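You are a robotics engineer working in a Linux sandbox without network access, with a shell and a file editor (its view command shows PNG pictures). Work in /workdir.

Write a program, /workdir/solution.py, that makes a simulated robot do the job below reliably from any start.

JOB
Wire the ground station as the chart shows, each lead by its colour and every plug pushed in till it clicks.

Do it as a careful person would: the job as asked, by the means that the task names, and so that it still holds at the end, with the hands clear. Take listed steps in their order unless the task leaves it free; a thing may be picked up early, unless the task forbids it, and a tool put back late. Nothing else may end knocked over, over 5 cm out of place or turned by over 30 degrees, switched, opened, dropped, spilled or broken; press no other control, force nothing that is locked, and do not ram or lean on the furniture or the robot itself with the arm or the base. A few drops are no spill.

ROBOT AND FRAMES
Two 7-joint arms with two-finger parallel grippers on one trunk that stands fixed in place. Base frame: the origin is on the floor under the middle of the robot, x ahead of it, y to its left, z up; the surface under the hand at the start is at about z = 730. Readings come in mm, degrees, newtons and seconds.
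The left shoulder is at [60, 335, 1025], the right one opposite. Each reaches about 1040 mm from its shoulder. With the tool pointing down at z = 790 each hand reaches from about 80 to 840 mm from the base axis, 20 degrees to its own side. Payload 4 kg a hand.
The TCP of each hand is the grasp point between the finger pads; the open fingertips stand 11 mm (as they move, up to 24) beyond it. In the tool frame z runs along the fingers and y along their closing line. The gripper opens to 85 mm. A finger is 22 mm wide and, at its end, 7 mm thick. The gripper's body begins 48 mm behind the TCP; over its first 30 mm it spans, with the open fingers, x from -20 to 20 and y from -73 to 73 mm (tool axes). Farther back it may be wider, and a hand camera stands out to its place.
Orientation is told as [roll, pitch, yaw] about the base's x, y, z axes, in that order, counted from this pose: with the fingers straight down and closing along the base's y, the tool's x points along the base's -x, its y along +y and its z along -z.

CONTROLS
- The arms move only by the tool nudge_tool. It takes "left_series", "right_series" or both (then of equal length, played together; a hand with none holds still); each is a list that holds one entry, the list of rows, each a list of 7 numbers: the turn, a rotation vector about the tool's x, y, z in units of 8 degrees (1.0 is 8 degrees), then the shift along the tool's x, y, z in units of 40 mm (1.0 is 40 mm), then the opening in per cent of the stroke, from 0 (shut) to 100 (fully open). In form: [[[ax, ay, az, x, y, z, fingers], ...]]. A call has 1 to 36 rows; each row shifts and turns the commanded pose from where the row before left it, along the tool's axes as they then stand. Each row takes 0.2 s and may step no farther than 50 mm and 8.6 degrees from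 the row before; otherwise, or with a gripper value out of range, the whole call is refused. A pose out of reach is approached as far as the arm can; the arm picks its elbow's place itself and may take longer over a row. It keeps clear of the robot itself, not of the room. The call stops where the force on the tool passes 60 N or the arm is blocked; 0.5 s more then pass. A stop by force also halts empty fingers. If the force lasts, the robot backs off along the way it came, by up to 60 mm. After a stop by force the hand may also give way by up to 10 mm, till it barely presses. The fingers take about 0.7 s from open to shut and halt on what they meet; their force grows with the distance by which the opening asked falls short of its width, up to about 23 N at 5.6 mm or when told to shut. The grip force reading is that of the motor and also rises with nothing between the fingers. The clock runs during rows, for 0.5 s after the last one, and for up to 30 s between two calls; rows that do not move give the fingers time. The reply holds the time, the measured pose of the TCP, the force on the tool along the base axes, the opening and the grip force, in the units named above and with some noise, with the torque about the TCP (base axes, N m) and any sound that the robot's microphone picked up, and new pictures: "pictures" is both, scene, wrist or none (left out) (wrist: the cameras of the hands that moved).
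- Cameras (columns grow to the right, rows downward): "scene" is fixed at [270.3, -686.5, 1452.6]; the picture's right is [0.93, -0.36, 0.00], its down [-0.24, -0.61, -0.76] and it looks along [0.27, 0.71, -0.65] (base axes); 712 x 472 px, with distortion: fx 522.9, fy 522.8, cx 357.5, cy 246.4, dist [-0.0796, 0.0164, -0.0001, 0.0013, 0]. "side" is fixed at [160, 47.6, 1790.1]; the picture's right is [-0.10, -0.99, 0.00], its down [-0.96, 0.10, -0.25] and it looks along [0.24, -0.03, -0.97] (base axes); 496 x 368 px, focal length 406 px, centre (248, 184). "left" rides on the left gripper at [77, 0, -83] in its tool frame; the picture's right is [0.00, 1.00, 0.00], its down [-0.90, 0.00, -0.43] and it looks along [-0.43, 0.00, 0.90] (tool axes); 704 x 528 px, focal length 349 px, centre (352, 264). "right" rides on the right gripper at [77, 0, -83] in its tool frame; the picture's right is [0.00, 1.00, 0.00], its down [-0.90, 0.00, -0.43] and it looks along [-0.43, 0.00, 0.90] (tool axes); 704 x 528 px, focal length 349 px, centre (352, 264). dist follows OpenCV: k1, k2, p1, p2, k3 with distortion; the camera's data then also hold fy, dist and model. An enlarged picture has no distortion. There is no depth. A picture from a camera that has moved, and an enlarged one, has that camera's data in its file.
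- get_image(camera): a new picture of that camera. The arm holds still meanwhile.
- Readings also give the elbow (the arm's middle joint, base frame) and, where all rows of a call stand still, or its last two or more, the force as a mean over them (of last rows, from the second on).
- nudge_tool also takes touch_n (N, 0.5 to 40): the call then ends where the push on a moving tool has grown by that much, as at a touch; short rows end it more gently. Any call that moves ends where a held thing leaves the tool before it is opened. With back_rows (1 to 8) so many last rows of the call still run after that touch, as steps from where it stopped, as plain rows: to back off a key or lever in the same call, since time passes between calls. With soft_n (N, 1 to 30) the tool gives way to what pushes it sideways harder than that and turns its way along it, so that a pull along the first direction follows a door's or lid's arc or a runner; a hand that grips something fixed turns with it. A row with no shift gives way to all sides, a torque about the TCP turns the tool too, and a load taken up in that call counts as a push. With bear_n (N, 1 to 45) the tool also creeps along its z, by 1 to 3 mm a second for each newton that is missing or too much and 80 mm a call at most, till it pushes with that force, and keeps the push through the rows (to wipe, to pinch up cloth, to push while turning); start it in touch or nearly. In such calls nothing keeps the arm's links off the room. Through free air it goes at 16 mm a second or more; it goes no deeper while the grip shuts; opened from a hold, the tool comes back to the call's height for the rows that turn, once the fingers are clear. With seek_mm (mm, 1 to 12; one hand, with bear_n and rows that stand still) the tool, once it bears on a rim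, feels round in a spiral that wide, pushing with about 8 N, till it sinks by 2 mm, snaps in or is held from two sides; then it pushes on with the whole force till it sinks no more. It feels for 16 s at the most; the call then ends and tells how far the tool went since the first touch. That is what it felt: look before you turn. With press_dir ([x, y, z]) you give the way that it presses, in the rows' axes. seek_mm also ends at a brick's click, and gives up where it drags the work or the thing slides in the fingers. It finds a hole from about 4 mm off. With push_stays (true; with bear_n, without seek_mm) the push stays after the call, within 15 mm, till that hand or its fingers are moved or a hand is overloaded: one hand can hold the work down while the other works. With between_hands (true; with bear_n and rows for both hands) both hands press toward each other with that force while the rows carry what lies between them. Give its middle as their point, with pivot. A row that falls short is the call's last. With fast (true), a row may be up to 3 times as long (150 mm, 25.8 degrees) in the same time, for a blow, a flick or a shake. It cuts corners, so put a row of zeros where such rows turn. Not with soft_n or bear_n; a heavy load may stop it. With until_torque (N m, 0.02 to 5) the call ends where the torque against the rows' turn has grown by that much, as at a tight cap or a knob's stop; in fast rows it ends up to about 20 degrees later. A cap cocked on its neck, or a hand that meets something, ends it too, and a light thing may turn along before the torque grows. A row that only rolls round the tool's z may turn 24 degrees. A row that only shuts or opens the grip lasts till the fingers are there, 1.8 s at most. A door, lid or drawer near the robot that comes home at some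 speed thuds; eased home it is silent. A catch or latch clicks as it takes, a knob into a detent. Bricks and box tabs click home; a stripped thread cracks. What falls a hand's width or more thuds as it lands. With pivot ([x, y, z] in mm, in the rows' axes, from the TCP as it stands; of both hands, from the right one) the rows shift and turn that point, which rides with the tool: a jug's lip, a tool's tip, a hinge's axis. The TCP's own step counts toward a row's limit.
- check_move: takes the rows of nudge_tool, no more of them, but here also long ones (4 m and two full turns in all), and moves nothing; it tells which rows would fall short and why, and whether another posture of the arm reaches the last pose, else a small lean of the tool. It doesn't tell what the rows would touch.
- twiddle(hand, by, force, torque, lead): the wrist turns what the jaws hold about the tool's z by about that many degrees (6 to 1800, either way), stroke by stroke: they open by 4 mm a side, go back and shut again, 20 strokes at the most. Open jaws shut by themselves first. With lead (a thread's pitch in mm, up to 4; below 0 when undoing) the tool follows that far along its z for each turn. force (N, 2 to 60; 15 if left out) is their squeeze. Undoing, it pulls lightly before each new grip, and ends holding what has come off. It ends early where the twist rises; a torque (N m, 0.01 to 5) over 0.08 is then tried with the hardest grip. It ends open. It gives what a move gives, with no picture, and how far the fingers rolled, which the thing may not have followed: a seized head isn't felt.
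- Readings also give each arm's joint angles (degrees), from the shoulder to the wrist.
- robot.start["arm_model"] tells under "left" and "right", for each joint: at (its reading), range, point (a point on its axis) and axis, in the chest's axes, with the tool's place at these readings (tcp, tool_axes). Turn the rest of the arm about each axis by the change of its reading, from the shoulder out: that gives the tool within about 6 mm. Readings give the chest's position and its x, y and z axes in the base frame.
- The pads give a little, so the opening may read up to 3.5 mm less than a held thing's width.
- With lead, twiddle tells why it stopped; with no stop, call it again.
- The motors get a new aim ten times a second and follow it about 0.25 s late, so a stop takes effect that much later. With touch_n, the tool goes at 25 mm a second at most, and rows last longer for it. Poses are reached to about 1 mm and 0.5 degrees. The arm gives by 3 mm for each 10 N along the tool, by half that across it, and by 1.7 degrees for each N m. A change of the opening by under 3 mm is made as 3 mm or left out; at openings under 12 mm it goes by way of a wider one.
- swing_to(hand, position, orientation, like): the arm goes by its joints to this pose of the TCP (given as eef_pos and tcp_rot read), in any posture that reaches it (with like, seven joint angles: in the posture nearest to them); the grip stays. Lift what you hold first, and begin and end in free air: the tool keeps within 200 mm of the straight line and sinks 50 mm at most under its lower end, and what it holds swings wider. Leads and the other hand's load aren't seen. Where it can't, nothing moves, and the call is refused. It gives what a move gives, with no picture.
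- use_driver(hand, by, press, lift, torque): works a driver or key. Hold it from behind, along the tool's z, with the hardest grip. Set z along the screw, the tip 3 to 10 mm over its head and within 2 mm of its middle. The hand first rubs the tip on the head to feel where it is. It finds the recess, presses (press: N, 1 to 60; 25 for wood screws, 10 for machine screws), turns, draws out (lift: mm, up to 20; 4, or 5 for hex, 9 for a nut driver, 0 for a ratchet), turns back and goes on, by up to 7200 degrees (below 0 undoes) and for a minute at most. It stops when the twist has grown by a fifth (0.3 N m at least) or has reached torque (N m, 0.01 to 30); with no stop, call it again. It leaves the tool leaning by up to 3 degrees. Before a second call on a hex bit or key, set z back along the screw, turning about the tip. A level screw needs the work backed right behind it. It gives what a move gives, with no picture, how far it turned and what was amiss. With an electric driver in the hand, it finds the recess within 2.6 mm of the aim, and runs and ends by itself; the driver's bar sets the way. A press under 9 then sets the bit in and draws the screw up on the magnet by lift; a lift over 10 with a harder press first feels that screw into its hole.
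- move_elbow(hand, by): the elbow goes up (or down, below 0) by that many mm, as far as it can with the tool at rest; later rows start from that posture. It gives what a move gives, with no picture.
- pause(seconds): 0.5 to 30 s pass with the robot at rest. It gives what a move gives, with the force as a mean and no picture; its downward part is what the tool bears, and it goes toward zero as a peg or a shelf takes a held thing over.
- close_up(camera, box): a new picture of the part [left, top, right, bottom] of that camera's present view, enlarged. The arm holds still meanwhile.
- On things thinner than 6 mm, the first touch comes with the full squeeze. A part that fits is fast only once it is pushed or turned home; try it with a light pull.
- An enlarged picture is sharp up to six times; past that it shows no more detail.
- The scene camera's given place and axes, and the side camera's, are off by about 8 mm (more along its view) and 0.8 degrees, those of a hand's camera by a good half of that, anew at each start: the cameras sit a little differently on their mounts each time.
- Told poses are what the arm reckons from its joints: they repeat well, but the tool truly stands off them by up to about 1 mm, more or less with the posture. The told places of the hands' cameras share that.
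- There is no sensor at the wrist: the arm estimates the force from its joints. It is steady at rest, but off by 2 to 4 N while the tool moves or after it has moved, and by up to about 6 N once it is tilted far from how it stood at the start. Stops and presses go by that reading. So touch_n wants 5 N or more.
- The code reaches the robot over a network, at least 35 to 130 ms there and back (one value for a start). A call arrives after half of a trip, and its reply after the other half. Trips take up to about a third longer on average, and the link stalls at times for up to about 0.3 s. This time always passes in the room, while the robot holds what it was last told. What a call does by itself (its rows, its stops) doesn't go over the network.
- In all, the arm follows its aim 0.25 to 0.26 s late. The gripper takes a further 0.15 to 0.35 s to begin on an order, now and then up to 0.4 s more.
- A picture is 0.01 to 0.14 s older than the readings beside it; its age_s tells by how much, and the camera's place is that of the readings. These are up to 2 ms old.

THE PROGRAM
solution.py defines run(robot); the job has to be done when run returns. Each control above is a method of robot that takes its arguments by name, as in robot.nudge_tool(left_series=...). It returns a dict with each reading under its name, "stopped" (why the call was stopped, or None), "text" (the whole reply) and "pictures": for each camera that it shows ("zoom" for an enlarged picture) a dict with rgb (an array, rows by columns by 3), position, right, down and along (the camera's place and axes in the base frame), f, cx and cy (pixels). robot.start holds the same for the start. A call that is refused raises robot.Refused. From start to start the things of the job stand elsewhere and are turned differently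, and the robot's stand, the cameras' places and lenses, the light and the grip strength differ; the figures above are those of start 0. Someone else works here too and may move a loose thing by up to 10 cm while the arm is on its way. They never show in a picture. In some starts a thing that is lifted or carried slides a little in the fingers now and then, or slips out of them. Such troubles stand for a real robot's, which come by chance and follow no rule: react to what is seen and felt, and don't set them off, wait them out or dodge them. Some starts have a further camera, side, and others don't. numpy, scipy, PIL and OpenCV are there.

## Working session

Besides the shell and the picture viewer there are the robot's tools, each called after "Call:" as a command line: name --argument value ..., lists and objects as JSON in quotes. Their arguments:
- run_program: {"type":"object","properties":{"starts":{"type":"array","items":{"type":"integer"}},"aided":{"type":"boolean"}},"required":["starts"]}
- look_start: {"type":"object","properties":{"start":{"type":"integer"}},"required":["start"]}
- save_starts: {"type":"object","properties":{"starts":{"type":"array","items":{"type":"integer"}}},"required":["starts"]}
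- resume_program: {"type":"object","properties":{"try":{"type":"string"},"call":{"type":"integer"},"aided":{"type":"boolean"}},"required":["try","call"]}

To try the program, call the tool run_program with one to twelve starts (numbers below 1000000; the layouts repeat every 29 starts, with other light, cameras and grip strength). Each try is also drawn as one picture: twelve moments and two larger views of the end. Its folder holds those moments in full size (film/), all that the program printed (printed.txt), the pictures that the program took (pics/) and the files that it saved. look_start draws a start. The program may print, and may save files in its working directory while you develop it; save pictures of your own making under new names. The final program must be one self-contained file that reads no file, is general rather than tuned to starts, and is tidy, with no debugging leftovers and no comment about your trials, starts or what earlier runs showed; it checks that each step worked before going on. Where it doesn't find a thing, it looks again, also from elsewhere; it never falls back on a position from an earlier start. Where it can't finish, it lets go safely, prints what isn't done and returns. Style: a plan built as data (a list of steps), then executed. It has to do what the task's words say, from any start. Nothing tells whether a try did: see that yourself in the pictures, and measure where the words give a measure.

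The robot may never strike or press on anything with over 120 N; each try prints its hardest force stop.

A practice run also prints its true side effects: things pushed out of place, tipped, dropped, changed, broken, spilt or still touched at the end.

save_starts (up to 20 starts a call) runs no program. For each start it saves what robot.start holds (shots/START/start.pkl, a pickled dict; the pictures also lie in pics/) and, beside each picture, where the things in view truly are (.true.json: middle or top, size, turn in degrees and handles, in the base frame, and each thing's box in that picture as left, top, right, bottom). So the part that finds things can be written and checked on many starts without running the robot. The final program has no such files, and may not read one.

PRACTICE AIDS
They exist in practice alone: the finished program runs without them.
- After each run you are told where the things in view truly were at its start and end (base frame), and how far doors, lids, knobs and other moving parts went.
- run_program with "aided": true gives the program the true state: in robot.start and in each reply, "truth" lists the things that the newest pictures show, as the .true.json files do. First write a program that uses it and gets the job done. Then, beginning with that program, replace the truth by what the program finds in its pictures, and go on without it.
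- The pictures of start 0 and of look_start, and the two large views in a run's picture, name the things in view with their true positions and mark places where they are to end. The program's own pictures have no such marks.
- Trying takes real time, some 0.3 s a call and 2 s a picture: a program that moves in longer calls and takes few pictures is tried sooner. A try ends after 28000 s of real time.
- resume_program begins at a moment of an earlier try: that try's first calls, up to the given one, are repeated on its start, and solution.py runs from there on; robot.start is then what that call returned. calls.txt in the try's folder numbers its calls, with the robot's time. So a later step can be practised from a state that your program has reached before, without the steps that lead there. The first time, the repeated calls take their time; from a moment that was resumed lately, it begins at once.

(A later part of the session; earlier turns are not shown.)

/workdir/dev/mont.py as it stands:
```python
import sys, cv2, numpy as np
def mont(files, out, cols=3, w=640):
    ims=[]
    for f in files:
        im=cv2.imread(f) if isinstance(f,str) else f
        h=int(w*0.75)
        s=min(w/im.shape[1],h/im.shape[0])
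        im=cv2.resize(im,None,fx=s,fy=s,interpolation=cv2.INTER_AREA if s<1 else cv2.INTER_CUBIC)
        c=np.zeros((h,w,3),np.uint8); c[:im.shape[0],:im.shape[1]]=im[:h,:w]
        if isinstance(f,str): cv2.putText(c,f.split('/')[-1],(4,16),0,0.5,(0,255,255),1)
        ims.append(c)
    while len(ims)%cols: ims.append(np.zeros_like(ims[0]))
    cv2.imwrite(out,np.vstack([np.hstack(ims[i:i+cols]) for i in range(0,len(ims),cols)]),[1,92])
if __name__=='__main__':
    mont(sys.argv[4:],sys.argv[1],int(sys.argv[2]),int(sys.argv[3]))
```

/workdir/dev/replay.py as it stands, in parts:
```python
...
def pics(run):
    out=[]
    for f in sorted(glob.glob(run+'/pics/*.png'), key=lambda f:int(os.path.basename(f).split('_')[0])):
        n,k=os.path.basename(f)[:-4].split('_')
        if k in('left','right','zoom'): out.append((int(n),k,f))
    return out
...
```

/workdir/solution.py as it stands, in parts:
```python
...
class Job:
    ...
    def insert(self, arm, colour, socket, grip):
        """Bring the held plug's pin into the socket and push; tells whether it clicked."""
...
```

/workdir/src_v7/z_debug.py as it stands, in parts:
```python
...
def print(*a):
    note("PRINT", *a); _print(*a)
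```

```bash
cd /workdir && cmp solution.py runs/054_start12029/solution.py && cmp solution.py runs/052_start11039/solution.py && echo same && python3 - <<'E'
import sys,json
sys.path.insert(0,'dev')
from replay import *
run='runs/054_start12029'
sel=[]
for n,k,f in pics(run):
    if k!='zoom': continue
    im=cv2.imread(f).astype(int); h,w=im.shape[:2]; c=im[:3*h//4,w//3:2*w//3]
    y=((c[...,2]>c[...,0]*2+20)&(c[...,1]>c[...,0]*1.8+10)&(c[...,1]>0.7*c[...,2])).mean()
    if y>0.03: sel.append(f)
print([os.path.basename(f)[:3] for f in sel]); open('/tmp/sel.txt','w').write(' '.join(sel[:18]))
E
python3 dev/mont.py /tmp/m.png 6 250 $(cat /tmp/sel.txt)
```

```text
same
['095', '099', '176', '181', '185', '199', '208', '213', '217', '226', '239', '251', '309', '311']
```

View /tmp/m.png

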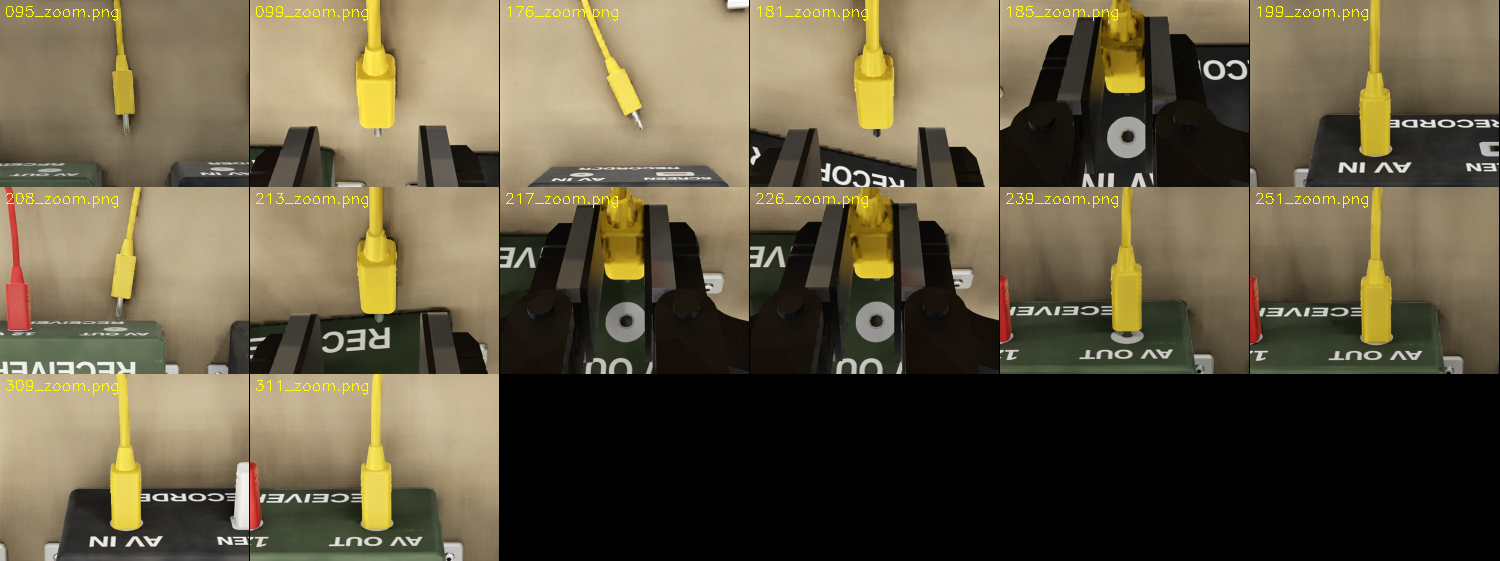

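View /workdir/runs/054_start12025/film.png

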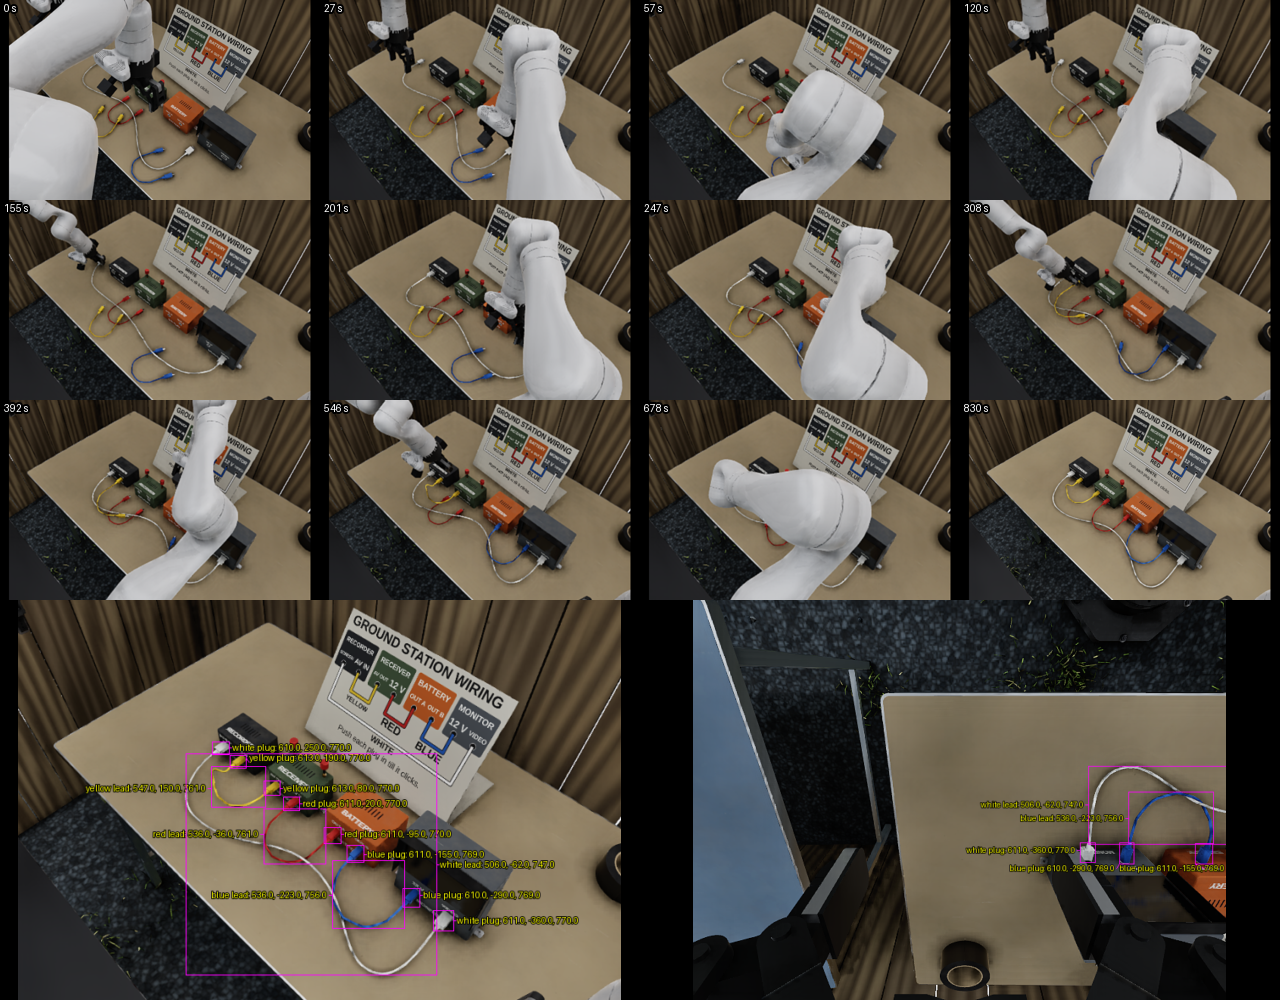

